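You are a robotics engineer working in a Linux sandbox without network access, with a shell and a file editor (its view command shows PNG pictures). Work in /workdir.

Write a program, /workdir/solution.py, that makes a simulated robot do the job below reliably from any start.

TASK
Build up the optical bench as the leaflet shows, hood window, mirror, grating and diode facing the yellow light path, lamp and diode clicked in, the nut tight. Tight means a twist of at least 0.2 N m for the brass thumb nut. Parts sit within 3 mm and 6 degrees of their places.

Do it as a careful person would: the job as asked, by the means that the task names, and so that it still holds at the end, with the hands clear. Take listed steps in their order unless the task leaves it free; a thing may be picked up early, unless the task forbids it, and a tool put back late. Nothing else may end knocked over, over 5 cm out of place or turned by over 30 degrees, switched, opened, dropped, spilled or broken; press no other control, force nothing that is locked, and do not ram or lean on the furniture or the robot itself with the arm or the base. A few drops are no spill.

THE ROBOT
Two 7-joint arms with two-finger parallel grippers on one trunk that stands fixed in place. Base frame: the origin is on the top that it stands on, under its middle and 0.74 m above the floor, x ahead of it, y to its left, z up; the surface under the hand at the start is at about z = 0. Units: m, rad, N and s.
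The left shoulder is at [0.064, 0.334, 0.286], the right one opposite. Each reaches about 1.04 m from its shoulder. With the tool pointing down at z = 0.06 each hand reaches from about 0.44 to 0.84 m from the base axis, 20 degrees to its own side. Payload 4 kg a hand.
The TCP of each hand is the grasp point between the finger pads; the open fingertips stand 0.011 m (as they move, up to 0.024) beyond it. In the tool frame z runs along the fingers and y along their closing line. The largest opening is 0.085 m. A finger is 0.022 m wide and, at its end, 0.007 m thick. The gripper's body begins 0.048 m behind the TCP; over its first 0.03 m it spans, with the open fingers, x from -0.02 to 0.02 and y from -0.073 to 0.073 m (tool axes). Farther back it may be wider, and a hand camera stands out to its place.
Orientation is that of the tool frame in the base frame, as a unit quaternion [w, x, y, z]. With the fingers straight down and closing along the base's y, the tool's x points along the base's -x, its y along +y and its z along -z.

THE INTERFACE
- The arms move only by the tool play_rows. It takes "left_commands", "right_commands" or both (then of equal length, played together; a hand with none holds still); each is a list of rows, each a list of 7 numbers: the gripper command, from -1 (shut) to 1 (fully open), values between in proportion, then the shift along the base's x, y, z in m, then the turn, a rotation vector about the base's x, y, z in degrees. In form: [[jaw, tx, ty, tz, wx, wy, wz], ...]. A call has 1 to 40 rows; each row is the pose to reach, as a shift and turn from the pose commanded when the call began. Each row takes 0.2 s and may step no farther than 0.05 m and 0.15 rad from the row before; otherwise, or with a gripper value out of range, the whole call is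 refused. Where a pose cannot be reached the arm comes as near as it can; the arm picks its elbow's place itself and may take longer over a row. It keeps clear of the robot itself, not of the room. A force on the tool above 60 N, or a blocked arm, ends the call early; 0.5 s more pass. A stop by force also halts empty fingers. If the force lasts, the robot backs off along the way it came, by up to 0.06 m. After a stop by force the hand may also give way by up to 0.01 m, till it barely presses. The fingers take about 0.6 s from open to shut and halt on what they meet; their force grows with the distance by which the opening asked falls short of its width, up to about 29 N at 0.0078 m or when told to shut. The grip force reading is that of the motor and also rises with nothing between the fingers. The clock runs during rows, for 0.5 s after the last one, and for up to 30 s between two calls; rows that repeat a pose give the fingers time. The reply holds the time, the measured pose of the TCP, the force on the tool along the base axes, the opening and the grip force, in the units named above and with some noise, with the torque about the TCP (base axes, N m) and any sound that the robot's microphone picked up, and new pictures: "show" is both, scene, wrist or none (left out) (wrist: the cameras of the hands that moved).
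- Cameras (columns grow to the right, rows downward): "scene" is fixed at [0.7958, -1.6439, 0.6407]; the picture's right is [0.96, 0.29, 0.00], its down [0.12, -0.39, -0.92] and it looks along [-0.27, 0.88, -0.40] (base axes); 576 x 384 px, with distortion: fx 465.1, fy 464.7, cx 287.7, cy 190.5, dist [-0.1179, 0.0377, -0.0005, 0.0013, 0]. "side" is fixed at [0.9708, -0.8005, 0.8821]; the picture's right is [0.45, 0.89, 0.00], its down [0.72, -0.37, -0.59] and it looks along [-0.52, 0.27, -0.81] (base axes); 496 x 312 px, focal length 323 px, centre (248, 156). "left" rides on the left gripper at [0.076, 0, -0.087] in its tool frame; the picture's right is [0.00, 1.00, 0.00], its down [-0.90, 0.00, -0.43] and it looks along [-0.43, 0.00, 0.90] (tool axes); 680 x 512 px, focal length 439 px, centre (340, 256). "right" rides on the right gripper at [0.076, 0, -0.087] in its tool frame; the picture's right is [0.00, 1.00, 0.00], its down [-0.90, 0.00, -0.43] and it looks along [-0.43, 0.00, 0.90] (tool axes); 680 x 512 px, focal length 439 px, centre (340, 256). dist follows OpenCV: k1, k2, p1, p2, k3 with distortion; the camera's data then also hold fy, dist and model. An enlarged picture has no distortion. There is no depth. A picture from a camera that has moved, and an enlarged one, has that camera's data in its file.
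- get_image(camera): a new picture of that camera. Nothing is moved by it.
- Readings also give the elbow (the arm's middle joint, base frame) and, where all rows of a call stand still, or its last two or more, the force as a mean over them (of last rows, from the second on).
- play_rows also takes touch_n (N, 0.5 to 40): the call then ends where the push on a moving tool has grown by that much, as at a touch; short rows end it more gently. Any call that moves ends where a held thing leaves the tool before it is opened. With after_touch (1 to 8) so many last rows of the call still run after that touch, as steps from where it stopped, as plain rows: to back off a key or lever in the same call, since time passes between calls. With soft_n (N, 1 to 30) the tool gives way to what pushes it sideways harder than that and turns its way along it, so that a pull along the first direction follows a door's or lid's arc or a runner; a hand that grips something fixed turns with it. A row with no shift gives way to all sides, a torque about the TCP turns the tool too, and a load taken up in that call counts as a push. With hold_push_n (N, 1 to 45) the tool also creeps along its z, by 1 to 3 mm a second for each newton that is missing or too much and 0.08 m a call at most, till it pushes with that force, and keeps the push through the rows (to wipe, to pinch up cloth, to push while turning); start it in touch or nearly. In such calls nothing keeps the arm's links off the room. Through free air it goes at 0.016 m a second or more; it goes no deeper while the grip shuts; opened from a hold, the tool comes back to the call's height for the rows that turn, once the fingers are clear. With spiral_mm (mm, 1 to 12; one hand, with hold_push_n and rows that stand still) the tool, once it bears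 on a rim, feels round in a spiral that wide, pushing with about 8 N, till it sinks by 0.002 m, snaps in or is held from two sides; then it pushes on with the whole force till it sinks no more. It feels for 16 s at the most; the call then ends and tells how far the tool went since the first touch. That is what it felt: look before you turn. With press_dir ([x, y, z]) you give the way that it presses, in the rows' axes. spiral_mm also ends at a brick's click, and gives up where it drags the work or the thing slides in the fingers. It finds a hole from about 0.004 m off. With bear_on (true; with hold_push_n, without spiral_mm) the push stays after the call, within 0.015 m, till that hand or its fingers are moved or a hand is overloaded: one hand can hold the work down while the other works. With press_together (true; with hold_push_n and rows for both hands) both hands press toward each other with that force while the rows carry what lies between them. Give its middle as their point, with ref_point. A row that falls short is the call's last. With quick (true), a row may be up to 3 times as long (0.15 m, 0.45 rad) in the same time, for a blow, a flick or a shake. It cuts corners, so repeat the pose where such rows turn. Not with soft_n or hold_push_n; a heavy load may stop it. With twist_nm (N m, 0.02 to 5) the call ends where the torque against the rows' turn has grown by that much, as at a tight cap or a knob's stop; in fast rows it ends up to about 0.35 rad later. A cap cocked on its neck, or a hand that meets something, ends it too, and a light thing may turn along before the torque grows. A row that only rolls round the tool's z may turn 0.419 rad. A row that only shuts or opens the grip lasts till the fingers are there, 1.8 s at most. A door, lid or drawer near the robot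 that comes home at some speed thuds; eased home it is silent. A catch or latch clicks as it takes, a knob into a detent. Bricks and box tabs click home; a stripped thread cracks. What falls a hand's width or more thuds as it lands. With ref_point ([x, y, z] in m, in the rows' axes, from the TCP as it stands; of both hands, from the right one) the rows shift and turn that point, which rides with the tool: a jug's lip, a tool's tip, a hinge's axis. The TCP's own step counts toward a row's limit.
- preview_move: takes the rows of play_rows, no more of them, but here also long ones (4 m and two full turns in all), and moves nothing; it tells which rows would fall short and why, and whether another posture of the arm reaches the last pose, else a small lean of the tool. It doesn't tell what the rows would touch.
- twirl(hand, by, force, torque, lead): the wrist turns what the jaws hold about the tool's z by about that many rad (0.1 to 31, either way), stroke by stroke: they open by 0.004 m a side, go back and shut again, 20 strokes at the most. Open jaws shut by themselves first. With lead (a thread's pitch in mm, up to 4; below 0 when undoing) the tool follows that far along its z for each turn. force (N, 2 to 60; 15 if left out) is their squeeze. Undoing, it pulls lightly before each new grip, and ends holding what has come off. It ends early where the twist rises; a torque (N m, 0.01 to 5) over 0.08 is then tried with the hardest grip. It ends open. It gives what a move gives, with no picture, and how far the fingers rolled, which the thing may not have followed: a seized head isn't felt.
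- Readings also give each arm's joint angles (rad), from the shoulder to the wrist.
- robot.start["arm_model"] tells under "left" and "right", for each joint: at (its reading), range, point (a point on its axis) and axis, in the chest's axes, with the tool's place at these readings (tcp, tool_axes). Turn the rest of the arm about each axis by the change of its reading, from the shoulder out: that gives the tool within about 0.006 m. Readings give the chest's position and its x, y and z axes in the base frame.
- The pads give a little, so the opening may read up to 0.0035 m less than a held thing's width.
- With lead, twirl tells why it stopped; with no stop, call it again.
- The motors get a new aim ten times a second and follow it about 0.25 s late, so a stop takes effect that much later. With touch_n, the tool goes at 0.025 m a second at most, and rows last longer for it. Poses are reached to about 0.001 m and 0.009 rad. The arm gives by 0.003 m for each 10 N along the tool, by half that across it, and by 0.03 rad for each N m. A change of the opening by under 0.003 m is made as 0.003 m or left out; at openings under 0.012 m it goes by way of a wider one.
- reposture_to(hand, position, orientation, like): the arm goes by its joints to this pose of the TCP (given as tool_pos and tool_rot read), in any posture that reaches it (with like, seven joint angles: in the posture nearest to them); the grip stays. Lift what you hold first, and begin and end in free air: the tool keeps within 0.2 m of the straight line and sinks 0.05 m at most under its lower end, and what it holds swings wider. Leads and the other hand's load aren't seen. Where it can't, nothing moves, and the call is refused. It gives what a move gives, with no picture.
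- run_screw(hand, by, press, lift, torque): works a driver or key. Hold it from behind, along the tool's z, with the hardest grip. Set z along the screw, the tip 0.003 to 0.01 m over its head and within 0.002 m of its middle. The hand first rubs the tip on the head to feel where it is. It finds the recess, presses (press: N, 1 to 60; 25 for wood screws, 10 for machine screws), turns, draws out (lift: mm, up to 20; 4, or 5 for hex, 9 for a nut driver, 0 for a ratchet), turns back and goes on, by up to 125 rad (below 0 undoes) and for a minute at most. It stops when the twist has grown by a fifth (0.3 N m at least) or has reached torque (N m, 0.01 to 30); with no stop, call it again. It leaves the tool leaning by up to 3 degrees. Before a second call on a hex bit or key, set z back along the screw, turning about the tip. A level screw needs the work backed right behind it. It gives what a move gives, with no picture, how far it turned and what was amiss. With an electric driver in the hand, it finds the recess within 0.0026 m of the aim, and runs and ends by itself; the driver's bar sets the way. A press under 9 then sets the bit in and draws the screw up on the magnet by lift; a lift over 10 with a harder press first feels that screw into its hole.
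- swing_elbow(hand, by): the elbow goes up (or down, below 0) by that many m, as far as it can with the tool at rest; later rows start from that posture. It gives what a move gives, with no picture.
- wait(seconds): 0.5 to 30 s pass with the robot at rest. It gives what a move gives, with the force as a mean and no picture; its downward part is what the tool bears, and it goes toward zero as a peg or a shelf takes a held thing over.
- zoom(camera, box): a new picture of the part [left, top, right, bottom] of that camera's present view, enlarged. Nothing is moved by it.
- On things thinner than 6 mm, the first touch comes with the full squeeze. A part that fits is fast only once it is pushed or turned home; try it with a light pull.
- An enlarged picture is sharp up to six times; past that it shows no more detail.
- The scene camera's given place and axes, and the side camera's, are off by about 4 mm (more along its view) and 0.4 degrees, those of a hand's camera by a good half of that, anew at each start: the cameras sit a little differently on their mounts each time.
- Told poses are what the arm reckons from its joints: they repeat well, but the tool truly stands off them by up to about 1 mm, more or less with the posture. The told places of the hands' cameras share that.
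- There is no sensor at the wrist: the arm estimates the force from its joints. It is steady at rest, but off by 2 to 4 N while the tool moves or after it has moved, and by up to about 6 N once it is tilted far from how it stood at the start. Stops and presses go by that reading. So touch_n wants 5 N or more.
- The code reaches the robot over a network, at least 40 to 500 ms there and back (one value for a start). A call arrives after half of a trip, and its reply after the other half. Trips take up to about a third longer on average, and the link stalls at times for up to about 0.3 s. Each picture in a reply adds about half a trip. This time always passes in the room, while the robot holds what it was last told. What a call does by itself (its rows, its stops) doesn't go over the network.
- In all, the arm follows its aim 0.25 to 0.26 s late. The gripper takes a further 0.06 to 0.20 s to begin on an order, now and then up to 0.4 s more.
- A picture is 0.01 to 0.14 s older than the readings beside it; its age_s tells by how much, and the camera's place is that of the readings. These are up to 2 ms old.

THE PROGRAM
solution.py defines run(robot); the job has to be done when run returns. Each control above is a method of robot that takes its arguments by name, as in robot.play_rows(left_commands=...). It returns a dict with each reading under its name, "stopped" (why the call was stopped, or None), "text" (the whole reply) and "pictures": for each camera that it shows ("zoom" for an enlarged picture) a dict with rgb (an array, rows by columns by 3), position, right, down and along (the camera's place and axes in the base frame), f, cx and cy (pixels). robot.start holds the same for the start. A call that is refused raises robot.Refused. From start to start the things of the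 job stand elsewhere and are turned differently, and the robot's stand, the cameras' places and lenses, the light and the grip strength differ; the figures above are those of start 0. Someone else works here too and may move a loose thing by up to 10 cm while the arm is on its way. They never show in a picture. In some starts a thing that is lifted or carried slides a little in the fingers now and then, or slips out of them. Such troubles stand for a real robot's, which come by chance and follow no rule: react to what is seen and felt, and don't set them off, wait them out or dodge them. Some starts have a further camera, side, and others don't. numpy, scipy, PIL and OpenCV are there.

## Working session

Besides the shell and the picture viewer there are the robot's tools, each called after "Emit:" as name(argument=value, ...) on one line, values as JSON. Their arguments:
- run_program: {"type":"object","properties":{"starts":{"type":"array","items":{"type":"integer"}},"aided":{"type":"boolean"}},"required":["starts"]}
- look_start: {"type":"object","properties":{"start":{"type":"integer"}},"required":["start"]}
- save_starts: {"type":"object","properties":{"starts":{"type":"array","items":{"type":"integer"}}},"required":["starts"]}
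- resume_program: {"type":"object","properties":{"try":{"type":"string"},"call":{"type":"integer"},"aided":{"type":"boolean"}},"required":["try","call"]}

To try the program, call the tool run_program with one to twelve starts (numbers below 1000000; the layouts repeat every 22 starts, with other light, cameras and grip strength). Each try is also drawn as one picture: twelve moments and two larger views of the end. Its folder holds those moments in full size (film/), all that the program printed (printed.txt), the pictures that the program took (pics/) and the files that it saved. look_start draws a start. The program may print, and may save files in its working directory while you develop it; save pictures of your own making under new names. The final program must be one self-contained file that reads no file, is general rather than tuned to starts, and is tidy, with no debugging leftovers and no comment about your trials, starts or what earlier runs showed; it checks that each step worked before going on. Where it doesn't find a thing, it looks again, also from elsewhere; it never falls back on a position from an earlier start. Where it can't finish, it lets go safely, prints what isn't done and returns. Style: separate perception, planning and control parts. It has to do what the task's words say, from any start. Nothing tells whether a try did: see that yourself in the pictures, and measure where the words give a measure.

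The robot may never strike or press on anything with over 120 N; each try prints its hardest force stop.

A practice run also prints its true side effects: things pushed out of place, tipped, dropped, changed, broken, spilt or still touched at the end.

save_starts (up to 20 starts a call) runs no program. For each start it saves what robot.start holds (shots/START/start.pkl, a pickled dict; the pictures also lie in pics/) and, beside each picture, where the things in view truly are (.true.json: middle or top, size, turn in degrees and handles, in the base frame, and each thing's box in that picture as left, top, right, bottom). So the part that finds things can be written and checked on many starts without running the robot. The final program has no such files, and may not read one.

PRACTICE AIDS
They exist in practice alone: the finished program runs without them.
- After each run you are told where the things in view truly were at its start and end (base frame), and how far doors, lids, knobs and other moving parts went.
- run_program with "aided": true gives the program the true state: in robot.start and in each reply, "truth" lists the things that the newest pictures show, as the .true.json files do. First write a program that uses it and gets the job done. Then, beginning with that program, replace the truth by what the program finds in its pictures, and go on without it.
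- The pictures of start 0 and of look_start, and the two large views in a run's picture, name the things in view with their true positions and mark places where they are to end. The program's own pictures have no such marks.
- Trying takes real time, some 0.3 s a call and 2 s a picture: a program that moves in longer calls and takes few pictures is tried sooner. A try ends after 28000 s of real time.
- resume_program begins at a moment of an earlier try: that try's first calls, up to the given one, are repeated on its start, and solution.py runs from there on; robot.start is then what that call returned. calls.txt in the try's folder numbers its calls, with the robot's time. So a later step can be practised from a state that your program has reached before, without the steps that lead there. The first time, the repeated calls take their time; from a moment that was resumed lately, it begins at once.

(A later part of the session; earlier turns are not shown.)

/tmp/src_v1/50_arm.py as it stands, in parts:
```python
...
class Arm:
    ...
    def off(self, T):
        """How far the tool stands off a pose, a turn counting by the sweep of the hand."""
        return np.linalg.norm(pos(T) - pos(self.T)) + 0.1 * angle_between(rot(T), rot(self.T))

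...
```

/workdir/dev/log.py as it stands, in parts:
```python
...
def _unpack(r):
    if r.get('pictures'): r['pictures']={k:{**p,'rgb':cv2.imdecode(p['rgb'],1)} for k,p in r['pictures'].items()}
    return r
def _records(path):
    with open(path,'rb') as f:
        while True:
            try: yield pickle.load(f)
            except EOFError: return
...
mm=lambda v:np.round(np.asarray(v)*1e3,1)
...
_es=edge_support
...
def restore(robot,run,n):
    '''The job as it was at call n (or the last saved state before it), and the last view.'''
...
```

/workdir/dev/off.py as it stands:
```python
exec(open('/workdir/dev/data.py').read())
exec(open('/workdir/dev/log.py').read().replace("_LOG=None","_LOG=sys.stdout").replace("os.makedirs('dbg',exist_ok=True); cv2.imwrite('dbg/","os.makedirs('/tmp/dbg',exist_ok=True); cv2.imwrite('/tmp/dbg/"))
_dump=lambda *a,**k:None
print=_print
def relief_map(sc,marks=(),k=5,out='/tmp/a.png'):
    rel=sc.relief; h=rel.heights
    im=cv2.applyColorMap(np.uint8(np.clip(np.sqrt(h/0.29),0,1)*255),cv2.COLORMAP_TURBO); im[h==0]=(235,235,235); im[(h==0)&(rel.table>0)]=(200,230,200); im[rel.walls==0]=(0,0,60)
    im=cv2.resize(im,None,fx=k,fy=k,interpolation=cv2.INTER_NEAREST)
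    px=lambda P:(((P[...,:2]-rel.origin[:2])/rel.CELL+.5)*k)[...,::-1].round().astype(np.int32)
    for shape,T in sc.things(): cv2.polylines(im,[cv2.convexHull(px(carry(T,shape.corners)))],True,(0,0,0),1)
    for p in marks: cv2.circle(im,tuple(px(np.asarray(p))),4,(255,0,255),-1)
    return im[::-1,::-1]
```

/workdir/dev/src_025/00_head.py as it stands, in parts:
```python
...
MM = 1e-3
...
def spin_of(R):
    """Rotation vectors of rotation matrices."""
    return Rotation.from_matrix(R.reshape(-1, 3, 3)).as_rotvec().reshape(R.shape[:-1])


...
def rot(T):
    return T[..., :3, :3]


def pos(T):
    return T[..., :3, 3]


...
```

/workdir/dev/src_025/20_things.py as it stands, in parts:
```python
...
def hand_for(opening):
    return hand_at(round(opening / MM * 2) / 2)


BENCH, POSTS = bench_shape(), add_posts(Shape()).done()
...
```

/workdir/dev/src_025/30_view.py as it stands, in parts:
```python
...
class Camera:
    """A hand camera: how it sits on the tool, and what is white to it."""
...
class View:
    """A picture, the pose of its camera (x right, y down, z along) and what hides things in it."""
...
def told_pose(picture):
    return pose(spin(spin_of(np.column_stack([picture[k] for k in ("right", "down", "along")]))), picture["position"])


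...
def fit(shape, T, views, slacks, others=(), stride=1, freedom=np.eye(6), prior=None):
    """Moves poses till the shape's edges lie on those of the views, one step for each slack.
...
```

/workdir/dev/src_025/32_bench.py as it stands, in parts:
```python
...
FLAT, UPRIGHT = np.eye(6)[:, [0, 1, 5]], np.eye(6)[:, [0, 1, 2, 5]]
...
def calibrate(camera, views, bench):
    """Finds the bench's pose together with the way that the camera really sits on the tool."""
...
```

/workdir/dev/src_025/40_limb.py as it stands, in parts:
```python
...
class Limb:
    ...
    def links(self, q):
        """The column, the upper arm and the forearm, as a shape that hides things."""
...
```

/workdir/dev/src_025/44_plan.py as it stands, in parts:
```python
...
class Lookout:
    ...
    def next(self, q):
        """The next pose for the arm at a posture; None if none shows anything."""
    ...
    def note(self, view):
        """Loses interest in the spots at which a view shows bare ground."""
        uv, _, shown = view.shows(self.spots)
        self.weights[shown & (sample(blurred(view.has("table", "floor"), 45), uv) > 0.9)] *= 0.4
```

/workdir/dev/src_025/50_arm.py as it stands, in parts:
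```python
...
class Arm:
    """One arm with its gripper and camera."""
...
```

```bash
cd /workdir; cat dev/src/44_plan.py
```

```text
Pick = collections.namedtuple("Pick", "tool grip width spare cost is_pinch")


def level_spin(part, T):
    """A round part's pose, turned about its axis so that its y is level."""
    if part.is_round and abs(T[2, 2]) < 0.999:
        return T @ pose(about(2, np.arctan2(-T[2, 1], -T[2, 0])))
    return T


def cheapest(costs, exact, batch=96, most=4000):
    """The index and value of the least sum of costs and exact(indices), which is never below zero."""
    order, best = np.argsort(costs)[:min(np.isfinite(costs).sum(), most)], (None, np.inf)
    for start in range(0, len(order), batch):
        index = order[start:start + batch]
        if costs[index[0]] >= best[1] - 0.05:
            break
        sums = costs[index] + exact(index)
        if sums.min() < best[1]:
            best = index[sums.argmin()], sums.min()
    return best


def shortest_way(costs, exact):
    """The cheapest chain of nodes from 0 to 1.  An edge's cost grows by exact(i, j) once it is looked at."""
    is_known = np.eye(len(costs), dtype=bool)
    while True:
        totals, before = dijkstra(costs, indices=0, return_predecessors=True)
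        if np.isinf(totals[1]):
            return None
        chain = [1]
        while chain[0]:
            chain.insert(0, before[chain[0]])
        unknown = [edge for edge in zip(chain, chain[1:]) if not is_known[edge]]
        if not unknown:
            return chain
        i, j = unknown[-1]
        is_known[i, j] = is_known[j, i] = True
        costs[i, j] = costs[j, i] = costs[i, j] + exact(i, j)


class Planner:
    """Chooses grasps, places, views and routes for the working arm."""

    REGRASP = 3.0
    # Ever tighter margins: their extra cost, and in mm the spare opening, the least gap and the doubt in the relief.
    MARGINS = ((0, 9, 0.5, 0), (2, 5.5, -0.3, 2), (4, 5.5, -0.3, 5), (8, 5, -1.2, 8))

    def __init__(self, scene, limb, idle_balls):
        self.scene, self.limb, self.rng = scene, limb, np.random.default_rng(0)
        heights, columns = np.arange(0, 0.9, 0.05), ((0, 0, 0.9), (0.06, 0.33, 0.3), (0.06, -0.33, 0.3))
        uprights = np.vstack([grid([x], [y], heights[heights < top]) for x, y, top in columns])
        self.fixed = np.vstack([idle_balls[0], uprights]), np.append(idle_balls[1], np.full(len(uprights), 0.068))

    # ---- clearance and reach

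    def _gaps(self, centres, radii, but=None, doubt=0.0):
        """The least gap of each group of balls to the things on the table and to the rest of the robot."""
        large = radii > 15 * MM
        bulk = centres[..., large, :]
        squares = dot(bulk, bulk)[..., None] - 2 * bulk @ self.fixed[0].T + dot(self.fixed[0], self.fixed[0])
        gaps = np.sqrt(np.maximum(squares, 0)) - self.fixed[1] - radii[large, None]
        return np.minimum(self.scene.gaps(centres, radii, but, doubt=doubt).min(-1), gaps.min((-1, -2), initial=1))

    def hand_gaps(self, T, openings, but=None, doubt=0.0):
        return self._gaps(*hand_balls(T, openings), but, doubt)

    def part_gaps(self, part, T):
        return self._gaps(carry(T, part.shape.points[part.shape.order[:40]]), np.full(40, 3 * MM), part)

    def arm_gaps(self, q):
        centres, radii = self.limb.balls(q)
        return self._gaps(centres[..., 3:, :], radii[3:])

    def best_posture(self, T):
        """The best postures for the tool poses, and how awkward they are."""
        q = self.limb.postures(T)
        costs = self.limb.strain(q) + 0.8 * Limb.SWIVELS ** 2
        best = np.take_along_axis(q, costs.argmin(-1)[..., None, None], -2)[..., 0, :]
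        return best, costs.min(-1) + 0.1 * np.isinf(costs).sum(-1)

    def reach_cost(self, T):
        q, costs = self.best_posture(T)
        return costs + gap_cost(self.arm_gaps(q) / 8, 0.5 * MM)

    def work_cost(self, part, T, widths, rise, least, spare=SPARE, doubt=0.0):
        """The cost of working at the tool poses: the open hand comes or goes along its fingers, the full one upright."""
        costs, widths = np.zeros(len(T)), np.broadcast_to(widths, len(T))
        for back, up, wider in ((0, 0, spare), (0, 0, 0), (HOVER, 0, spare), (0, rise, 0),
                                (0.012, 0, spare), (0.03, 0, spare), (0, 0.012, 0), (0, 0.03, 0)):
            k = np.flatnonzero(np.isfinite(costs))
            gaps = self.hand_gaps(shifted(drawn_back(T[k], back), up * Z), widths[k] + wider, part, doubt)
            costs[k] = np.maximum(costs[k], gap_cost(gaps, least))
        for there in (T, drawn_back(T, HOVER), shifted(T, rise * Z)):
            k = np.flatnonzero(np.isfinite(costs))
            costs[k] += self.reach_cost(there[k]) / 2
        return costs

    # ---- grasps and places

    def seat_costs(self, part, grips, widths, leeway=0.0):
        """The cost of seating the part with each of the grips, and the part's pose for it."""
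        twins = part.twins[::1 if len(grips) == 1 or not part.is_round else 2]
        seats = self.scene.bench @ part.seat @ twins
        T = seats[:, None] @ grips
        leans, widths = lean_cost(T, 1.0), np.broadcast_to(widths, T.shape[:2])
        costs = np.full(leans.shape, np.inf)
        for extra, _, least, doubt in self.MARGINS[:3]:
            k = np.isfinite(leans) & np.isinf(costs).all(0)
            costs[k] = leans[k] + 2 * extra + self.work_cost(
                part, T[k], widths[k], part.entry + 0.02, least * MM - leeway, doubt=doubt * MM)
        return costs.min(0), seats[costs.argmin(0)]

    def prospects(self, part, aside):
        """For each grasp of a part, the cost of all that follows it; for each rest, the best grasp and all its cost."""
        grasps = grasps_of(part)
        seat, tilts = np.full(len(grasps.T), np.inf), np.round(np.degrees(tilt_of(grasps.T)) / 7.5)
        for tilt in range(11):
            tried = set()
            for usable in (np.ones(len(seat), bool), *np.isfinite(grasps.bare)):
                index = np.flatnonzero(usable & (tilts == tilt))
                tried.update(index[np.argsort(grasps.cost[index])[:14 if part.is_round else 70]])
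            index = np.array(sorted(tried), int)
            if len(index):
                seat[index] = self.seat_costs(part, grasps.T[index], grasps.width[index])[0]
        if seat.min() > 4:
            pieces = np.array_split(np.arange(len(seat)), 30)
            seat = np.concatenate([self.seat_costs(part, grasps.T[index], grasps.width[index])[0] for index in pieces])
        onward = seat
        for _ in range(4):
            totals = grasps.bare + grasps.cost + onward + self.REGRASP
            onward = np.minimum(seat, (grasps.bare + totals.min(1)[:, None]).min(0))
        if part in self.scene.unsure:
            totals[1:] = np.inf
        return (grasps.bare + totals.min(1)[:, None]).min(0) if aside else onward, totals

    def choose_grasp(self, part, onward, tool, failures):
        """The best way to pick up a part from the tool's present pose; None if there is none.

        Where the part lies too awkwardly for its grasps, it is a pinch.
        """
        grasps, lying = grasps_of(part), level_spin(part, self.scene.poses[part])
        frames = lying @ part.twins
        if part in self.scene.unsure:
            frames = np.array([lying, lying @ turned(pose(), np.pi * X, part.shape.middle)])
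        which, index = np.nonzero(np.isfinite(onward) & (frames[:, 2, :3] @ grasps.T[:, :3, 2].T < -np.cos(STEEPEST))
                                  & (np.abs(frames[:, 2, :3] @ grasps.T[:, :3, 1].T) < 0.6))
        T, widths, costs = frames[which] @ grasps.T[index], grasps.width[index], (grasps.cost + onward)[index]
        lowered = shifted(T, -lowest(part.shape, lying) * Z)
        ideal = min(cheapest(costs, lambda k: bare_costs(lowered[k], widths[k], 0), most=20000)[1], 20) + self.REGRASP + 2
        pick = self._best_pick(part, T, grasps.T[index], widths, costs, tool, failures)
        if pick is None or pick.cost > ideal + 2:
            T, widths, costs = pinches(part, lying)
            pick = self._best_pick(part, T, inverse(lying) @ T, widths, ideal + costs, tool, failures, pick, is_pinch=True)
        return pick

    def _best_pick(self, part, T, grips, widths, costs, tool, failures, best=None, is_pinch=False):
        """The best pick at one of the tool poses, unless the given one is better; the margins shrink till there is one.

        Poses near those at which grasps have failed count as worse.  The outstretched arm can hardly lift the cell.
        """
        away = angle_between(rot(T), rot(tool)) + 8 * np.linalg.norm(pos(drawn_back(T, HOVER)) - pos(tool), axis=1)
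        stretch = np.hypot(*(pos(drawn_back(T, Limb.WRIST)) - self.limb.shoulder)[:, :2].T)
        costs = (costs + lean_cost(T, 0.6) + 2 * T[:, 2, 1] ** 2 + 0.06 * away + 0.5 * (away > 0.25)
                 + 40 * np.maximum(stretch - 0.66, 0) * (part is CELL)
                 + sum(2.0 * (apart(T, failure) < 0.04) for failure in failures))
        for extra, spare, least, doubt in self.MARGINS:
            def exact(k):
                sums = self.work_cost(part, T[k], widths[k], LIFT, least * MM, spare * MM, doubt * MM)
                if is_pinch:
                    sums += gap_cost(self.hand_gaps(T[k], widths[k] + spare * MM, None, doubt * MM), least * MM)
                    sums += gap_cost(self.hand_gaps(T[k], 0.7 * widths[k], part, doubt * MM), (least - 1) * MM)
                return sums

            is_hopeful = costs + extra < (best.cost if best else np.inf)
            k, cost = cheapest(np.where(is_hopeful, costs + extra, np.inf), exact, most=20000)
            if k is not None and (best is None or cost < best.cost):
                best = Pick(T[k], grips[k], widths[k], spare * MM, cost, is_pinch)
        return best

    def choose_place(self, part, grip, width, totals, tool, aside):
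        """Where to put a held part: its pose there and whether that is its seat.  None if there is no such place."""
        seat_cost, seat = (a[0] for a in self.seat_costs(part, grip[None], width, 1.5 * MM))
        if aside:
            seat_cost = np.inf
        bare = bare_costs(part.rests[:, None] @ part.twins @ grip, width, -0.5 * MM)
        costs = bare.min(1) + totals.min(1)
        for k in np.argsort(costs):
            if costs[k] >= seat_cost:
                break
            rest = part.rests[k] @ part.twins[bare[k].argmin()]
            spot = self._regrasp_spot(part, rest @ grip, width, part.rests[k], totals[k], tool)
            if spot is not None:
                return spot @ rest, False
        return (seat, True) if np.isfinite(seat_cost) else None

    def free_spots(self, part, hand, tool):
        """Frames on the table, of all turns, at which a part has room; and their costs, given the tool's pose in them."""
        scene, steps = self.scene, np.arange(-0.4, 0.4, 0.02)
        spots = grid(steps, steps, [0.0]) + pos(scene.bench) * (1, 1, 0)
        room = np.min([scene.gaps(spots + h * Z, 0.0, part, table=False) for h in (6 * MM, 20 * MM)], 0) - part.shape.reach
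        edge = scene.relief.under(spots, scene.relief.table)
        costs = (np.where((room > 0) & (edge > 0.06) & scene.relief.under(spots, scene.relief.on_table), 0, np.inf)
                 + 30 * np.maximum(0.025 - room, 0) + 12 * np.maximum(0.13 - edge, 0)
                 + 10 * np.maximum(np.abs(np.hypot(*(spots - self.limb.shoulder)[:, :2].T) - 0.5) - 0.18, 0)
                 + 2 * np.linalg.norm(spots - pos(tool), axis=1) + 0.8 * np.linalg.norm(spots - pos(scene.bench), axis=1))
        places = pose(about(2, np.arange(16) * np.pi / 8), spots[:, None]).reshape(-1, 4, 4)
        return places, costs.repeat(16) + 0.06 * angle_between(rot(places) @ rot(hand), rot(tool))

    def _regrasp_spot(self, part, hand, width, rest, totals, tool):
        """A free spot where a part can be set down in one of its rests and taken up anew."""
        grasps, (places, costs) = grasps_of(part), self.free_spots(part, hand, tool)
        order = np.argsort(totals)[:np.isfinite(totals).sum()]
        again = rest @ grasps.T[order]
        kinds = np.sort(np.unique(np.round(rot(again)[:, 2, ::2] * 5), axis=0, return_index=True)[1])[:5]

        def both_ways(k):
            down, up = self.work_cost(part, places[k] @ hand, width, LIFT, -0.6 * MM), np.full(len(k), self.REGRASP + 2)
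            for kind in kinds:
                extra, next_width = totals[order[kind]] - totals[order[0]], grasps.width[order[kind]]
                i = np.flatnonzero(np.isfinite(down) & (up > extra + 0.5))
                up[i] = np.minimum(up[i], extra + self.work_cost(part, places[k[i]] @ again[kind], next_width, LIFT, 0.0))
            return down + up

        best, _ = cheapest(costs, both_ways)
        return None if best is None else places[best]

    def drop_off(self, part, grip, width, tool, onward=None):
        """A tool pose, leaning as the present one does, at which a held part touches a free spot; None if none is.

        Given the costs of what follows each grasp, the spot suits the next grasp.
        """
        hand = shifted(tool, -carry(tool @ inverse(grip), part.shape.middle[None])[0] * (1, 1, 0)
                       - lowest(part.shape, tool @ inverse(grip)) * Z)
        hand = shifted(hand, max(3 * MM - table_gaps(hand, width + SPARE), 0) * Z)
        if onward is not None:
            grasps, rest = grasps_of(part), level_spin(part, hand @ inverse(grip))
            totals = bare_costs(rest @ grasps.T, grasps.width, 0) + grasps.cost + onward
            spot = self._regrasp_spot(part, hand, width, rest, totals, tool)
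        else:
            places, costs = self.free_spots(part, hand, tool)
            best, _ = cheapest(costs, lambda k: self.work_cost(part, places[k] @ hand, width, LIFT, 0.0))
            spot = None if best is None else places[best]
        return None if spot is None else spot @ hand

    def round_nut(self, tool):
        """The tool poses of a stroke that turns the nut on its stud, or None.  An upright hand needs only one pose."""
        stud = pos(self.scene.bench @ NUT.seat)
        for lean, sweep in ((0, 0), (0.35, 1.6), (0.5, 1.6), (0.65, 1.6), (0.5, 1.0), (0.65, 1.0), (0.8, 1.0)):
            R = (about(2, np.arange(24) * np.pi / 12)[:, None] @ about(1, np.unique([lean, -lean])) @ DOWN).reshape(-1, 3, 3)
            height = 4.5 * MM + 7 * MM * np.sin(lean) if sweep else 4 * MM + self.scene.misfit(NUT)[0][2]
            T = drawn_back(pose(R, stud + 8 * MM * R[:, :, 2] * (1, 1, 0) + height * Z), hand_for(NUT_WIDTH).tip)
            strokes = turned(T, -np.linspace(0, sweep, 1 + int(3 * sweep))[:, None, None] * Z, stud)
            costs = np.max([self.work_cost(NUT, T, NUT_WIDTH, 0.0, -MM) for T in strokes], 0)
            costs += 0.3 * angle_between(R, rot(tool))
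            costs[np.abs(np.diff(self.best_posture(strokes)[0], axis=0)).max((0, 2), initial=0) > 2] = np.inf
            if np.isfinite(costs.min()):
                return strokes[:, costs.argmin()]
        return None

    # ---- routes

    def arrival(self, q, goal, then):
        """The best posture at a tool pose from which the arm can go on to further poses; None if there is none."""
        rows = np.concatenate([[goal] * 3, *(blend(a, b, np.arange(1, 4) / 3) for a, b in zip([goal, *then], then))])
        postures, misses = (a[2:] for a in self.limb.track(self.limb.postures(goal), rows))
        room = self.limb.room(postures).min(0)
        costs = (8 * np.maximum(0.29 - room, 0) ** 2 + 0.8 * Limb.SWIVELS ** 2 + 0.1 * np.abs(postures[0] - q).max(-1)
                 + gap_cost(self.arm_gaps(postures).min(0) / 8, 0))
        costs[(misses.max(0) > 2 * MM) | (room < -0.04)] = np.inf
        return postures[0, costs.argmin()] if np.isfinite(costs.min()) else None

    def route(self, q, last, opening, load=None):
        """Postures between which the joints can go straight from q to the last one; None if no way is clear.

        A load is a part and the tool's pose in its frame.  It is kept low and over the table.
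        """
        limb, relief = self.limb, self.scene.relief

        def gaps_at(postures):
            T = limb.tool(postures)
            gaps = np.minimum(self.hand_gaps(T, opening), self.arm_gaps(postures) + 4 * MM)
            return np.minimum(gaps, self.part_gaps(load[0], T @ inverse(load[1]))) if load else gaps

        ends, bases = np.array([q, last]), np.array([q, last, (q + last) / 2])
        raised = shifted(limb.tool(bases), np.multiply.outer([[0.03], [0.07], [0.13], [0.2], [0.3]], Z))
        vias = limb.track(bases, raised)[0].reshape(-1, 7)
        vias = np.concatenate([vias, vias.repeat(3, 0) + self.rng.normal(0, 0.3, (3 * len(vias), 7))])
        nodes = np.concatenate([ends, vias[(limb.room(vias) > -0.04) & (gaps_at(vias) > 0.01)][:36]])
        end_gaps, end_tools = gaps_at(ends), limb.tool(ends)

        def risk(i, j):
            postures = limb.between(nodes[i], nodes[j])
            T, gaps = limb.tool(postures), gaps_at(postures)
            if (gaps < np.minimum((end_gaps - 1.5 * MM + 0.1 * apart(T[:, None], end_tools)).min(1), 0.01)).any():
                return np.inf
            fall = 0.6 * T[:, 2, 3] + 0.3 * (relief.under(pos(T), relief.table) < 0.05) if load else 0
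            return (0.35 * np.clip(1 - gaps / 0.035, 0, None) ** 2 + 0.15 * (table_gaps(T, opening) < 0.06) + fall).sum()

        chain = shortest_way(1.2 + 3 * np.abs(nodes[:, None] - nodes).max(-1), risk)
        return chain and [stop for i, j in zip(chain, chain[1:]) for stop in self._stops(nodes[i], nodes[j])]

    def _stops(self, a, b):
        """Cuts the way between two postures in pieces on which the tool strays little from a straight line."""
        path = pos(self.limb.tool(np.linspace(a, b, 15)))
        stray = np.linalg.norm(path - np.linspace(path[0], path[-1], 15), axis=1).max()
        if stray < 0.13 and path[:, 2].min() > path[[0, -1], 2].min() - 0.03:
            return [b]
        return self._stops(a, (a + b) / 2) + self._stops((a + b) / 2, b)


class Lookout:
    """Chooses poses for the open hand, one after the other, from which its camera shows a round area from new sides."""

    def __init__(self, planner, sample_view, centre, span, heights, rng, facing=None):
        count, camera = 3000, sample_view.camera
        offsets = grid(*[np.linspace(-span, span, 23 if span > 0.2 else 7)] * 2, [0.0])
        offsets = offsets[np.linalg.norm(offsets, axis=1) <= span]
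        self.spots, self.weights = centre + offsets, 1.0 + 3 * (np.linalg.norm(offsets, axis=1) < 0.25 * span)
        lean, yaw, side = rng.uniform(-np.pi, np.pi, (3, count))
        places = heading(side) * max(0.8 * span, 0.8 * heights[1]) * np.sqrt(rng.random((count, 1)))
        T = pose(spin(heading(lean) * rng.uniform(0, 0.75, (count, 1))) @ about(2, yaw) @ DOWN,
                 centre * (1, 1, 0) + places + rng.uniform(*heights, (count, 1)) * Z)
        T = T[camera.pixels(T, self.spots[::len(offsets) // 30 + 1])[1].mean(1) > 0.1]
        T = T[planner.best_posture(T)[1] < 0.9][:700]
        self.T = T[planner.hand_gaps(T, Hand.WIDEST) > 0.012]
        self.postures, self.costs = planner.best_posture(self.T)[0], np.minimum(planner.reach_cost(self.T), 2.5)
        uv, inside = camera.pixels(self.T, self.spots)
        ways = pos(self.T @ camera.mount)[:, None] - self.spots
        self.ways = unit(ways).astype(np.float32)
        nearness = np.minimum(1, (heights[0] + 0.22) / np.linalg.norm(ways, axis=-1))
        self.worth = (inside & pixel_at(sample_view.past_hand, uv)) * nearness ** 3
        if facing is not None:
            self.worth *= np.clip(self.ways @ facing, 0, 0.6)

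    def next(self, q):
        """The next pose for the arm at a posture; None if none shows anything."""
        gains = self.worth @ self.weights * (1 - 0.4 * self.costs) * (1 - 0.1 * np.abs(self.postures - q).max(-1))
        if gains.max(initial=0) <= 0:
            return None
        best = gains.argmax()
        seen = self.worth[best] > 0
        self.weights[seen] *= 0.65
        self.worth[:, seen] *= np.minimum(1, ((self.ways[:, seen] - self.ways[best, seen]) ** 2).sum(-1) / 0.3)
        return self.T[best]

    def note(self, view):
        """Loses interest in the spots at which a view shows bare ground."""
        uv, _, shown = view.shows(self.spots)
        self.weights[shown & (sample(blurred(view.has("table", "floor"), 45), uv) > 0.9)] *= 0.4
```

```bash
cd /workdir; cat dev/lib.py; cat runs/025_start53/printed.txt | head -40; cat > /tmp/cal53.py <<'EOF'
import sys
exec(open('/workdir/dev/off.py').read())
run=sys.argv[1]
def allviews(run,upto):
    job,_=restore(None,run,29 if len(sys.argv)<3 else int(sys.argv[2]))
    arm=job.arm; out={}
    recs=_records(f'/workdir/runs/{run}/record.pkl'); next(recs)
    for i,(name,kw,r) in enumerate(recs,1):
        if i>upto: break
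        if isinstance(r,str): continue
        if name in('zoom','get_image'):
            if kw['camera']==arm.side:
                pic=list(_unpack(r)['pictures'].values())[0]
                out[i]=View(arm.camera,pic,told_pose(pic),[(hand_for(arm.opening).shape,arm.T),(arm.limb.links(arm.q),np.eye(4))])
        elif arm.side+'_tool_pos' in r: Arm.note.__wrapped__(arm,r)
    return job,out
job,V=allviews(run,int(sys.argv[3]) if len(sys.argv)>3 else 200)
cam=job.arm.camera; B=job.scene.bench
print('cam',pos(cam.error)*1e3,np.degrees(spin_of(rot(cam.error))),'shift',cam.shift*1e3,np.degrees(spin_of(cam.turn)),'bench',pos(B)*1e3,np.degrees(spin_of(rot(B))))
for i,v in V.items():
    T=fit(BENCH,B[None],[v],np.array([4,3,2,1.3,.8,.5,.4])*MM,freedom=FLAT)
    f,d=_es(BENCH,T,[v],.5*MM); f0,d0=_es(BENCH,B[None],[v],.5*MM)
    if d[0]>.1: print(i,'dist %.2f f %.0f'%(np.linalg.norm(pos(v.T)-pos(B)),v.f),'due %.2f share %.2f -> %.2f'%(d[0],f0[0]/d0[0],f[0]/d[0]),mm(pos(T[0])-pos(B)),'%.2f'%np.degrees(spin_of(rot(T[0])@rot(B).T)[2]))
EOF
OMP_NUM_THREADS=1 python3 /tmp/cal53.py 025_start53
```

```text
import glob,json,pickle,os,sys,time
for _f in sorted(glob.glob('/workdir/dev/src/*.py')): exec(compile(open(_f).read(),_f,'exec'))
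np.set_printoptions(precision=3,suppress=True,linewidth=180)
NAMES=dict(bench='optical bench',lens='red lens holder',slit='brass slit plate',mirror='blue mirror holder',grating='green grating holder',cell='flow cell',hood='lamp hood',diode='diode board',lamp='deuterium lamp',nut='brass thumb nut')
def truth(s):
    tr={}
    for f in glob.glob(f'/workdir/shots/{s%22}/pics/*.true.json'):
        j=json.load(open(f))
        for t in (j if isinstance(j,list) else j.get('things',j.get('truth',[]))): tr[t['name']]=t
    return tr
def start(s): return pickle.load(open(f'/workdir/shots/{s}/start.pkl','rb'))
Trying again: the lamp does not sit right.
Trying again: the fingers did not get hold of the lamp.
Trying again: the fingers did not get hold of the lamp.
Trying again: the fingers did not get hold of the lamp.
Trying again: no grip on the lamp bears a close look.
Trying again: the fingers did not get hold of the lamp.
Trying again: the fingers did not get hold of the lamp.
Trying again: the fingers did not get hold of the lamp.
Trying again: no grip on the lamp bears a close look.
Trying again: the lamp is not where it was.
Trying again: the hood does not sit right.
Trying again: the lens is not where it should be.
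Trying again: the lens does not sit right.
Trying again: the mirror does not sit right.
Trying again: there is no clear way for the arm.
Trying again: the diode is not in the hand as it should be.
Trying again: the diode is not where it should be.
Trying again: the fingers did not get hold of the diode.
Trying again: stopped (right hand): the held thing left the tool; the commanded pose is now the measured one.
Trying again: the diode is not in the hand as it should be.
Trying again: the diode does not go into its seat.
Trying again: the diode is not in the hand as it should be.
Trying again: the nut is not tight yet.
The bench is built up.
sim 2881s real 5426s cpu 291s 347MB
cam [-4.59  1.9  -0.06] [0.22 0.56 0.02] shift [-0.24  1.16 -0.12] [-0.01 -0.   -0.07] bench [ 494.6  -646.33   -0.05] [  -0.     -0.   -122.04]
5 dist 0.46 f 487 due 2.07 share 0.76 -> 0.80 [-0.3 -0.1  0. ] -0.11
7 dist 0.50 f 439 due 2.03 share 0.45 -> 0.66 [ 1.5 -0.6  0. ] -0.12
10 dist 0.47 f 439 due 2.05 share 0.54 -> 0.75 [-0.9  0.6 -0. ] -0.26
13 dist 0.57 f 439 due 1.83 share 0.48 -> 0.64 [-1.7  1.3  0. ] 0.07
15 dist 0.56 f 439 due 1.84 share 0.48 -> 0.64 [-1.7  1.4  0. ] -0.21
17 dist 0.48 f 439 due 1.08 share 0.75 -> 0.76 [-0.  -0.1  0. ] -0.14
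20 dist 0.47 f 439 due 1.96 share 0.72 -> 0.74 [ 0.1 -0.2 -0. ] 0.06
23 dist 0.56 f 439 due 1.77 share 0.42 -> 0.55 [ 1. -1.  0.] 0.04
25 dist 0.61 f 439 due 1.79 share 0.44 -> 0.53 [ 2.7 -0.4  0. ] -0.27
42 dist 0.19 f 714 due 0.25 share 0.26 -> 0.56 [-3.   0.1  0. ] -0.31
44 dist 0.20 f 760 due 0.26 share 0.16 -> 0.31 [-4.2  0.4  0. ] -1.46
46 dist 0.21 f 836 due 0.26 share 0.19 -> 0.40 [-2.2 -1.9  0. ] 1.43
48 dist 0.22 f 881 due 0.27 share 0.22 -> 0.47 [-2.2 -0.9  0. ] 0.64
61 dist 0.21 f 1094 due 0.33 share 0.27 -> 0.44 [-2.1  0.5  0. ] -0.63
64 dist 0.25 f 624 due 1.12 share 0.29 -> 0.75 [-3.7 -0.2  0. ] -0.19
66 dist 0.32 f 741 due 1.24 share 0.41 -> 0.48 [-1.5  2.6  0. ] -0.33
68 dist 0.28 f 778 due 0.93 share 0.31 -> 0.58 [-0.1  1.5 -0. ] -0.48
71 dist 0.26 f 1148 due 0.46 share 0.25 -> 0.45 [-0.9  0.6  0. ] 1.03
80 dist 0.29 f 661 due 1.35 share 0.29 -> 0.82 [-1.9  2.1 -0. ] -0.00
82 dist 0.33 f 812 due 1.50 share 0.24 -> 0.75 [-4.7  0.1 -0. ] 0.05
84 dist 0.35 f 961 due 1.15 share 0.49 -> 0.80 [-2.2  1.5  0. ] -0.19
87 dist 0.27 f 1145 due 0.61 share 0.22 -> 0.75 [-1.7  2.4  0. ] -0.16
89 dist 0.24 f 1154 due 0.51 share 0.37 -> 0.75 [1.1 0.1 0. ] -0.25
98 dist 0.32 f 760 due 1.44 share 0.68 -> 0.80 [0.4 0.3 0. ] -0.05
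100 dist 0.27 f 751 due 0.87 share 0.35 -> 0.79 [ 1.  -1.8  0. ] 0.01
102 dist 0.26 f 937 due 0.87 share 0.42 -> 0.67 [ 2.  -1.8  0. ] 0.04
105 dist 0.22 f 1140 due 0.37 share 0.26 -> 0.78 [ 1.3 -2.3  0. ] -0.08
114 dist 0.29 f 892 due 1.02 share 0.32 -> 0.76 [ 0.7 -1.6  0. ] -0.12
116 dist 0.29 f 713 due 1.27 share 0.66 -> 0.76 [-0.1 -0.3 -0. ] -0.22
118 dist 0.36 f 995 due 1.13 share 0.52 -> 0.79 [-1.4 -1.4  0. ] -0.27
121 dist 0.20 f 1132 due 0.35 share 0.26 -> 0.76 [-0.  -3.7  0. ] -0.10
123 dist 0.27 f 1158 due 0.49 share 0.22 -> 0.75 [-4.4  0.1  0. ] 0.08
125 dist 0.21 f 1136 due 0.37 share 0.25 -> 0.75 [-0.  -3.7  0. ] -0.11
127 dist 0.23 f 1140 due 0.50 share 0.48 -> 0.73 [ 0.7 -0.8  0. ] -0.13
129 dist 0.25 f 1160 due 0.44 share 0.12 -> 0.65 [-4.9 -2.3  0. ] 0.16
131 dist 0.25 f 1140 due 0.44 share 0.14 -> 0.72 [-5.3 -0.6  0. ] -0.03
133 dist 0.25 f 1130 due 0.44 share 0.15 -> 0.72 [-5.2 -0.7  0. ] -0.01
142 dist 0.35 f 911 due 1.25 share 0.29 -> 0.84 [-2.9  0.1 -0. ] -0.44
144 dist 0.30 f 872 due 0.98 share 0.66 -> 0.84 [-0.7  0.6  0. ] -0.53
146 dist 0.35 f 864 due 1.24 share 0.41 -> 0.85 [-2.1  0.4  0. ] -0.22
149 dist 0.24 f 1136 due 0.51 share 0.42 -> 0.84 [0.8 0.7 0. ] -0.66
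152 dist 0.25 f 1130 due 0.52 share 0.47 -> 0.86 [-1.3  1.5 -0. ] -0.50
155 dist 0.25 f 1136 due 0.55 share 0.48 -> 0.81 [-1.6  1.7 -0. ] -0.51
157 dist 0.25 f 1136 due 0.43 share 0.38 -> 0.82 [-2.7  1.3  0. ] -0.50
166 dist 0.26 f 620 due 1.19 share 0.21 -> 0.85 [-3.3  0.5  0. ] -0.37
168 dist 0.35 f 970 due 1.05 share 0.35 -> 0.84 [-0.7  1.3  0. ] -0.33
170 dist 0.28 f 911 due 1.09 share 0.24 -> 0.72 [ 3.5 -0.5  0. ] -0.44
173 dist 0.19 f 1160 due 0.43 share 0.12 -> 0.77 [ 0.9 -4.1  0. ] -0.50
175 dist 0.24 f 1145 due 0.57 share 0.37 -> 0.75 [0.  1.8 0. ] -0.39
177 dist 0.23 f 1136 due 0.48 share 0.41 -> 0.72 [-1.2  1.7  0. ] -0.72
186 dist 0.36 f 922 due 1.01 share 0.44 -> 0.79 [-1.7  0.5  0. ] -0.47
188 dist 0.33 f 941 due 0.95 share 0.54 -> 0.85 [-0.8  0.8 -0. ] -0.42
190 dist 0.28 f 619 due 1.88 share 0.33 -> 0.84 [-1.1  2.   0. ] -0.12
194 dist 0.21 f 1154 due 0.41 share 0.63 -> 0.73 [-0.3  0.5  0. ] -0.70
197 dist 0.23 f 1142 due 0.49 share 0.46 -> 0.77 [0.  1.4 0. ] -0.56
199 dist 0.24 f 1163 due 0.46 share 0.44 -> 0.78 [-0.1  1.4  0. ] -0.49
```

```bash
cd /workdir; sed -i 's/^for i,v in V.items():/if __name__=="__main__":\n  for i,v in V.items():/' /tmp/cal53.py; python3 - <<'EOF'
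s=open('/tmp/cal53.py').read()
open('/tmp/calib_lib.py','w').write(s[:s.index('job,V=allviews')].replace("29 if len(sys.argv)<3 else int(sys.argv[2])","first_state(run)").replace("run=sys.argv[1]","def first_state(run): return min(int(f[:-4]) for f in os.listdir(f'/workdir/runs/{run}/state'))"))
EOF
cat > /tmp/c2.py <<'EOF'
exec(open('/tmp/calib_lib.py').read())
job,V=allviews('025_start53',135)
cam=job.arm.camera; B=job.scene.bench
def show(tag,B,vs):
    f,d=_es(BENCH,B[None],vs,.5*MM)
    print(tag,pos(cam.error)*1e3,np.degrees(spin_of(rot(cam.error))),'bench',pos(B)*1e3,np.degrees(spin_of(rot(B)))[2].round(2),'share %.2f'%(f[0]/d[0]),[float(np.round(np.divide(*_es(BENCH,B[None],[v],.5*MM))[0],2)) for v in vs if _es(BENCH,B[None],[v],.5*MM)[1][0]>.2])
ov=[v for i,v in V.items() if i<=29]; later=[v for i,v in V.items() if i>=61]
show('now',B,ov)
for k in range(3):
    B=calibrate(cam,ov,B); show('again',B,ov)
for k in range(3):
    B=calibrate(cam,later,B); show('later',B,later); show('   ov',B,ov)
for k in range(2):
    B=calibrate(cam,ov,B); show('ov again',B,ov)
EOF
OMP_NUM_THREADS=1 python3 /tmp/c2.py
```

```text
now [-4.59  1.9  -0.06] [0.22 0.56 0.02] bench [ 494.6  -646.33   -0.05] -122.04 share 0.56 [0.76, 0.45, 0.54, 0.48, 0.48, 0.75, 0.72, 0.42, 0.44]
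again [-4.6   1.91 -0.05] [0.22 0.57 0.01] bench [ 494.57 -646.35   -0.03] -122.04 share 0.56 [0.76, 0.44, 0.54, 0.48, 0.47, 0.75, 0.72, 0.42, 0.44]
again [-4.61  1.91 -0.05] [0.22 0.57 0.01] bench [ 494.57 -646.35   -0.03] -122.04 share 0.56 [0.76, 0.44, 0.54, 0.48, 0.47, 0.75, 0.72, 0.42, 0.44]
again [-4.6   1.91 -0.05] [0.22 0.57 0.01] bench [ 494.57 -646.35   -0.03] -122.04 share 0.56 [0.77, 0.44, 0.54, 0.48, 0.47, 0.75, 0.72, 0.42, 0.44]
later [0.63 1.41 0.44] [ 0.1  -0.09  0.1 ] bench [ 492.89 -646.58   -0.17] -122.46 share 0.56 [0.21, 0.52, 0.67, 0.37, 0.58, 0.67, 0.36, 0.78, 0.7, 0.7, 0.72, 0.72, 0.4, 0.77, 0.55, 0.67, 0.35, 0.69, 0.54, 0.66, 0.46, 0.39, 0.4, 0.4]
   ov [0.63 1.41 0.44] [ 0.1  -0.09  0.1 ] bench [ 492.89 -646.58   -0.17] -122.46 share 0.39 [0.34, 0.27, 0.44, 0.48, 0.62, 0.42, 0.41, 0.26, 0.25]
later [0.63 1.41 0.43] [ 0.1  -0.09  0.1 ] bench [ 492.89 -646.58   -0.18] -122.46 share 0.56 [0.21, 0.52, 0.67, 0.37, 0.58, 0.67, 0.36, 0.77, 0.7, 0.7, 0.73, 0.72, 0.4, 0.77, 0.55, 0.67, 0.35, 0.69, 0.55, 0.66, 0.46, 0.39, 0.41, 0.4]
   ov [0.63 1.41 0.43] [ 0.1  -0.09  0.1 ] bench [ 492.89 -646.58   -0.18] -122.46 share 0.39 [0.34, 0.27, 0.44, 0.48, 0.62, 0.42, 0.41, 0.26, 0.25]
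later [0.63 1.41 0.43] [ 0.1  -0.09  0.1 ] bench [ 492.89 -646.58   -0.18] -122.46 share 0.56 [0.21, 0.52, 0.67, 0.37, 0.58, 0.67, 0.36, 0.77, 0.7, 0.7, 0.73, 0.72, 0.4, 0.77, 0.55, 0.67, 0.35, 0.69, 0.55, 0.66, 0.46, 0.39, 0.41, 0.4]
   ov [0.63 1.41 0.43] [ 0.1  -0.09  0.1 ] bench [ 492.89 -646.58   -0.18] -122.46 share 0.39 [0.34, 0.27, 0.44, 0.48, 0.62, 0.42, 0.41, 0.26, 0.25]
ov again [-4.51  1.94 -0.05] [0.22 0.56 0.01] bench [ 494.56 -646.35   -0.04] -122.04 share 0.56 [0.77, 0.44, 0.55, 0.48, 0.47, 0.75, 0.73, 0.42, 0.44]
ov again [-4.61  1.91 -0.05] [0.22 0.57 0.01] bench [ 494.57 -646.35   -0.03] -122.04 share 0.56 [0.77, 0.44, 0.54, 0.48, 0.47, 0.75, 0.72, 0.42, 0.44]
```

```bash
cd /workdir; cat dev/src/40_limb.py | head -70; cat runs/025_start53/calls.txt | head -40 | cut -c1-160
```

```text
# ======================================================================================
# Planning
# ======================================================================================

class Limb:
    """The geometry of one arm; the left one is the mirror image of the right one."""

    LOW = np.array([-3.054, -2.199, -3.054, 0.035, -3.054, -2.042, -3.054])
    HIGH = np.array([3.054, 2.199, 3.054, 2.53, 3.054, 2.042, 3.054])
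    AXES = ((2, 1), (1, 1), (2, -1), (1, 1), (2, -1), (1, 1), (2, -1))
    LINKS = np.array([[0.06, -0.33, 0.2858], [0, -0.0054, 0], [0, -0.0064, 0.2104], [0, 0.0064, 0.2104],
                      [0, 0.0064, 0.2084], [0, 0.0002, 0.1059], [0, 0.0002, 0.1675]])
    UPPER, FORE, FLANGE, WRIST = 0.4208, 0.3143, 0.142, 0.3095
    LEVERS = np.array([0.7, 0.7, 0.5, 0.55, 0.25, 0.3, 0.2])
    SWIVELS = np.radians([-54, -36, -18, 0, 18, 36, 54])

    def __init__(self, side):
        self.mirror = np.array([1.0, 1.0 if side == "right" else -1.0, 1.0])
        self.shoulder = self.LINKS[0] * self.mirror

    def chain(self, q):
        """The joints' places and axes, and the tool's pose."""
        R, place = np.eye(3), np.zeros(np.shape(q)[:-1] + (3,))
        places, axes = [], []
        for k, (link, (axis, sign)) in enumerate(zip(self.LINKS, self.AXES)):
            place = place + R @ link
            R = R @ about(axis, sign * q[..., k])
            places.append(place * self.mirror)
            axes.append(sign * R[..., axis] * self.mirror * self.mirror[1])
        tool = pose(R * (-1, -1, 1) * np.outer(self.mirror, self.mirror), (place + self.FLANGE * R[..., 2]) * self.mirror)
        return np.stack(places, -2), np.stack(axes, -2), tool

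    def tool(self, q):
        return self.chain(q)[2]

    def balls(self, q):
        """Balls that cover the upper arm and the forearm: centres, radii."""
        places = self.chain(q)[0]
        shoulder, elbow, wrist = places[..., 0:1, :], places[..., 3:4, :], places[..., 5:6, :]
        upper, fore = np.linspace(0, 1, 7)[:, None], np.linspace(0, 1, 6)[1:, None]
        return (np.concatenate([shoulder + upper * (elbow - shoulder), elbow + fore * (wrist - elbow)], -2),
                np.array([0.07] + [0.06] * 5 + [0.07] + [0.052] * 5))

    def links(self, q):
        """The column, the upper arm and the forearm, as a shape that hides things."""
        shoulder, elbow, wrist = self.chain(q)[0][[0, 3, 5]]
        shape = Shape()
        for a, b in ((shoulder * (1, 1, 0), shoulder + 0.04 * Z), (shoulder, elbow), (elbow, wrist)):
            half = 0.056, 0.056, np.linalg.norm(b - a) / 2
            shape.solids.append(Solid(frame(*(a + b) / 2 / MM, unit(b - a)), half, True))
        return shape

    def postures(self, T):
        """Joint angles that nearly reach the tool poses, for several places of the elbow."""
        R = rot(T) * np.outer(self.mirror, self.mirror)
        wrist = pos(T) * self.mirror - self.WRIST * R[..., 2] - self.LINKS[0]
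        span, way = np.linalg.norm(wrist, axis=-1), unit(wrist)
        bend = np.arccos(np.clip((span ** 2 - self.UPPER ** 2 - self.FORE ** 2) / (2 * self.UPPER * self.FORE), -1, 1))
        ahead = (self.UPPER ** 2 - self.FORE ** 2 + span ** 2) / (2 * span)
        aside = unit(cross(Z, way))
        out = (np.cos(self.SWIVELS)[:, None] * cross(way, aside)[..., None, :]
               + np.sin(self.SWIVELS)[:, None] * aside[..., None, :])
        radius = np.sqrt(np.maximum(self.UPPER ** 2 - ahead ** 2, 0))
        elbow = (ahead[..., None] * way)[..., None, :] + radius[..., None, None] * out
        upper, fore = unit(elbow), wrist[..., None, :] - elbow
        q1, q2 = np.arctan2(upper[..., 1], upper[..., 0]), np.arccos(np.clip(upper[..., 2], -1, 1))
        base = about(2, q1) @ about(1, q2)
        fore = np.einsum("...ji,...j->...i", base, fore)
1 3.2 s play_rows
2 5.7 s reposture_to
3 7.6 s play_rows
4 10.5 s reposture_to
5 11.0 s zoom
6 14.2 s reposture_to
7 14.7 s get_image
8 17.3 s reposture_to
9 19.7 s reposture_to
10 20.1 s get_image
11 26.1 s reposture_to
12 30.1 s reposture_to
13 30.6 s get_image
14 35.5 s reposture_to
15 36.0 s get_image
16 40.2 s reposture_to
17 40.7 s get_image
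18 46.1 s reposture_to
19 49.7 s reposture_to
20 50.2 s get_image
21 53.4 s reposture_to
22 56.1 s reposture_to
23 56.5 s get_image
24 59.7 s reposture_to
25 60.1 s get_image
26 65.0 s reposture_to
27 65.5 s get_image
28 73.4 s reposture_to
29 73.8 s get_image
30 98.9 s play_rows
31 102.6 s reposture_to
32 105.6 s reposture_to
33 106.0 s zoom
34 108.4 s play_rows
35 111.2 s play_rows
36 114.4 s play_rows
37 116.1 s play_rows
38 118.5 s play_rows
39 118.9 s zoom
40 126.6 s reposture_to
```

```bash
cd /workdir; cat > /tmp/c3.py <<'EOF'
exec(open('/tmp/calib_lib.py').read())
run=sys.argv[1]
job,V=allviews(run,int(sys.argv[2]))
cam=job.arm.camera
for i,v in V.items():
    tool=v.robot_parts[0][1]; nominal=tool@Camera.MOUNT
    d=pos(nominal)-pos(v.told); w=spin_of(rot(nominal)@rot(v.told).T)
    print(i,'base',d*1e3,np.degrees(w),' tool',d@rot(tool)*1e3,np.degrees(w@rot(tool)))
EOF
OMP_NUM_THREADS=1 python3 /tmp/c3.py 025_start53 105
```

```text
5 base [-0.22  1.24  0.1 ] [-0.1 -0.1 -0. ]  tool [-0.89  0.81 -0.4 ] [0.14 0.04 0.03]
7 base [-0.14  1.08 -0.33] [ 0.1  -0.08  0.03]  tool [-0.17  1.01  0.5 ] [-0.07 -0.1  -0.04]
10 base [ 0.21  1.09 -0.23] [-0.01  0.08 -0.13]  tool [-0.93 -0.47 -0.46] [-0.14 -0.03  0.06]
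13 base [-0.18  1.07  0.24] [ 0.12 -0.02 -0.04]  tool [ 1.01 -0.39 -0.23] [0.01 0.12 0.05]
15 base [-0.59  1.12 -0.16] [-0.05 -0.   -0.09]  tool [1.24 0.24 0.14] [ 0.03 -0.03  0.1 ]
17 base [-0.44  0.83 -0.51] [ 0.03  0.07 -0.04]  tool [-0.31 -1.01  0.19] [ 0.02 -0.06  0.06]
20 base [-0.33  1.21 -0.39] [-0.04  0.03 -0.05]  tool [-1.21 -0.37  0.32] [-0.05  0.02  0.04]
23 base [-0.51  1.33 -0.07] [-0.04 -0.02 -0.17]  tool [ 0.43  1.35 -0.18] [ 0.13 -0.02  0.12]
25 base [-0.3   1.59 -0.25] [-0.04 -0.06 -0.1 ]  tool [0.25 1.59 0.26] [ 0.04 -0.06  0.1 ]
27 base [-0.38  1.57 -0.18] [-0.04 -0.06 -0.08]  tool [-1.56  0.4   0.2 ] [0.06 0.04 0.08]
29 base [-0.03  0.92  0.29] [ 0.    0.07 -0.1 ]  tool [ 0.35 -0.75 -0.49] [-0.03 -0.1   0.06]
33 base [-0.26  1.33  0.31] [-0.05  0.12 -0.14]  tool [-1.28  0.38  0.38] [-0.03  0.07  0.18]
39 base [0.2  1.05 0.19] [ 0.03  0.1  -0.06]  tool [-0.99  0.01  0.44] [-0.06 -0.01  0.11]
42 base [-0.27  0.32  1.22] [-0.13 -0.06 -0.22]  tool [ 1.07 -0.42 -0.59] [-0.26 -0.04 -0.01]
44 base [0.2  1.12 0.22] [-0.05  0.1  -0.04]  tool [ 0.72 -0.7   0.59] [-0.01 -0.11  0.05]
46 base [-0.26  1.24  0.16] [ 0.06 -0.01 -0.13]  tool [ 0.5  -1.1   0.42] [-0.08  0.05  0.1 ]
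48 base [-0.07  1.24  0.05] [ 0.05  0.04 -0.05]  tool [ 0.41 -0.98  0.65] [-0.    0.    0.08]
61 base [-0.34  0.98  0.37] [ 0.03 -0.03 -0.07]  tool [ 0.36 -1.01  0.24] [-0.06  0.05  0.03]
64 base [0.53 1.45 0.63] [ 0.06  0.05 -0.53]  tool [ 1.6   0.33 -0.36] [-0.01 -0.09  0.52]
66 base [ 0.06  1.33 -0.19] [-0.06  0.13 -0.02]  tool [ 1.03 -0.81  0.27] [ 0.06 -0.13  0.03]
68 base [-0.41  0.83 -0.24] [ 0.08  0.06 -0.18]  tool [-0.84 -0.34  0.32] [-0.01  0.03  0.2 ]
71 base [ 0.12  1.32 -0.16] [-0.12  0.11  0.01]  tool [ 0.65 -1.15  0.16] [-0.06 -0.15 -0.01]
80 base [0.43 0.69 0.34] [ 0.08  0.05 -0.2 ]  tool [ 0.6  -0.51 -0.39] [ 0.11 -0.02  0.19]
82 base [-0.35  1.64 -0.45] [-0.06  0.01  0.1 ]  tool [ 1.48 -0.74 -0.51] [-0.06 -0.05 -0.09]
84 base [-0.29  0.74  0.53] [-0.03 -0.05 -0.08]  tool [ 0.28 -0.56 -0.72] [-0.07 -0.    0.07]
87 base [-0.07  0.94 -0.54] [-0.01  0.09 -0.11]  tool [ 0.08 -1.05  0.27] [ 0.01 -0.11  0.08]
89 base [ 0.19  1.16 -0.35] [ 0.01  0.04 -0.05]  tool [-1.08 -0.58  0.03] [-0.05 -0.03  0.04]
98 base [-0.37  0.72 -0.18] [ 0.04 -0.07 -0.08]  tool [-0.83  0.06 -0.01] [ 0.06 -0.04  0.09]
100 base [-0.38  0.87  0.22] [-0.01 -0.11 -0.17]  tool [-0.69  0.66 -0.21] [ 0.11 -0.03  0.17]
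102 base [-0.56  0.78 -0.58] [ 0.06 -0.04 -0.1 ]  tool [-0.2   0.96  0.55] [ 0.03 -0.06  0.1 ]
105 base [0.2  1.03 0.08] [-0.08  0.14 -0.04]  tool [-1.01  0.31 -0.08] [-0.09  0.13  0.05]
```

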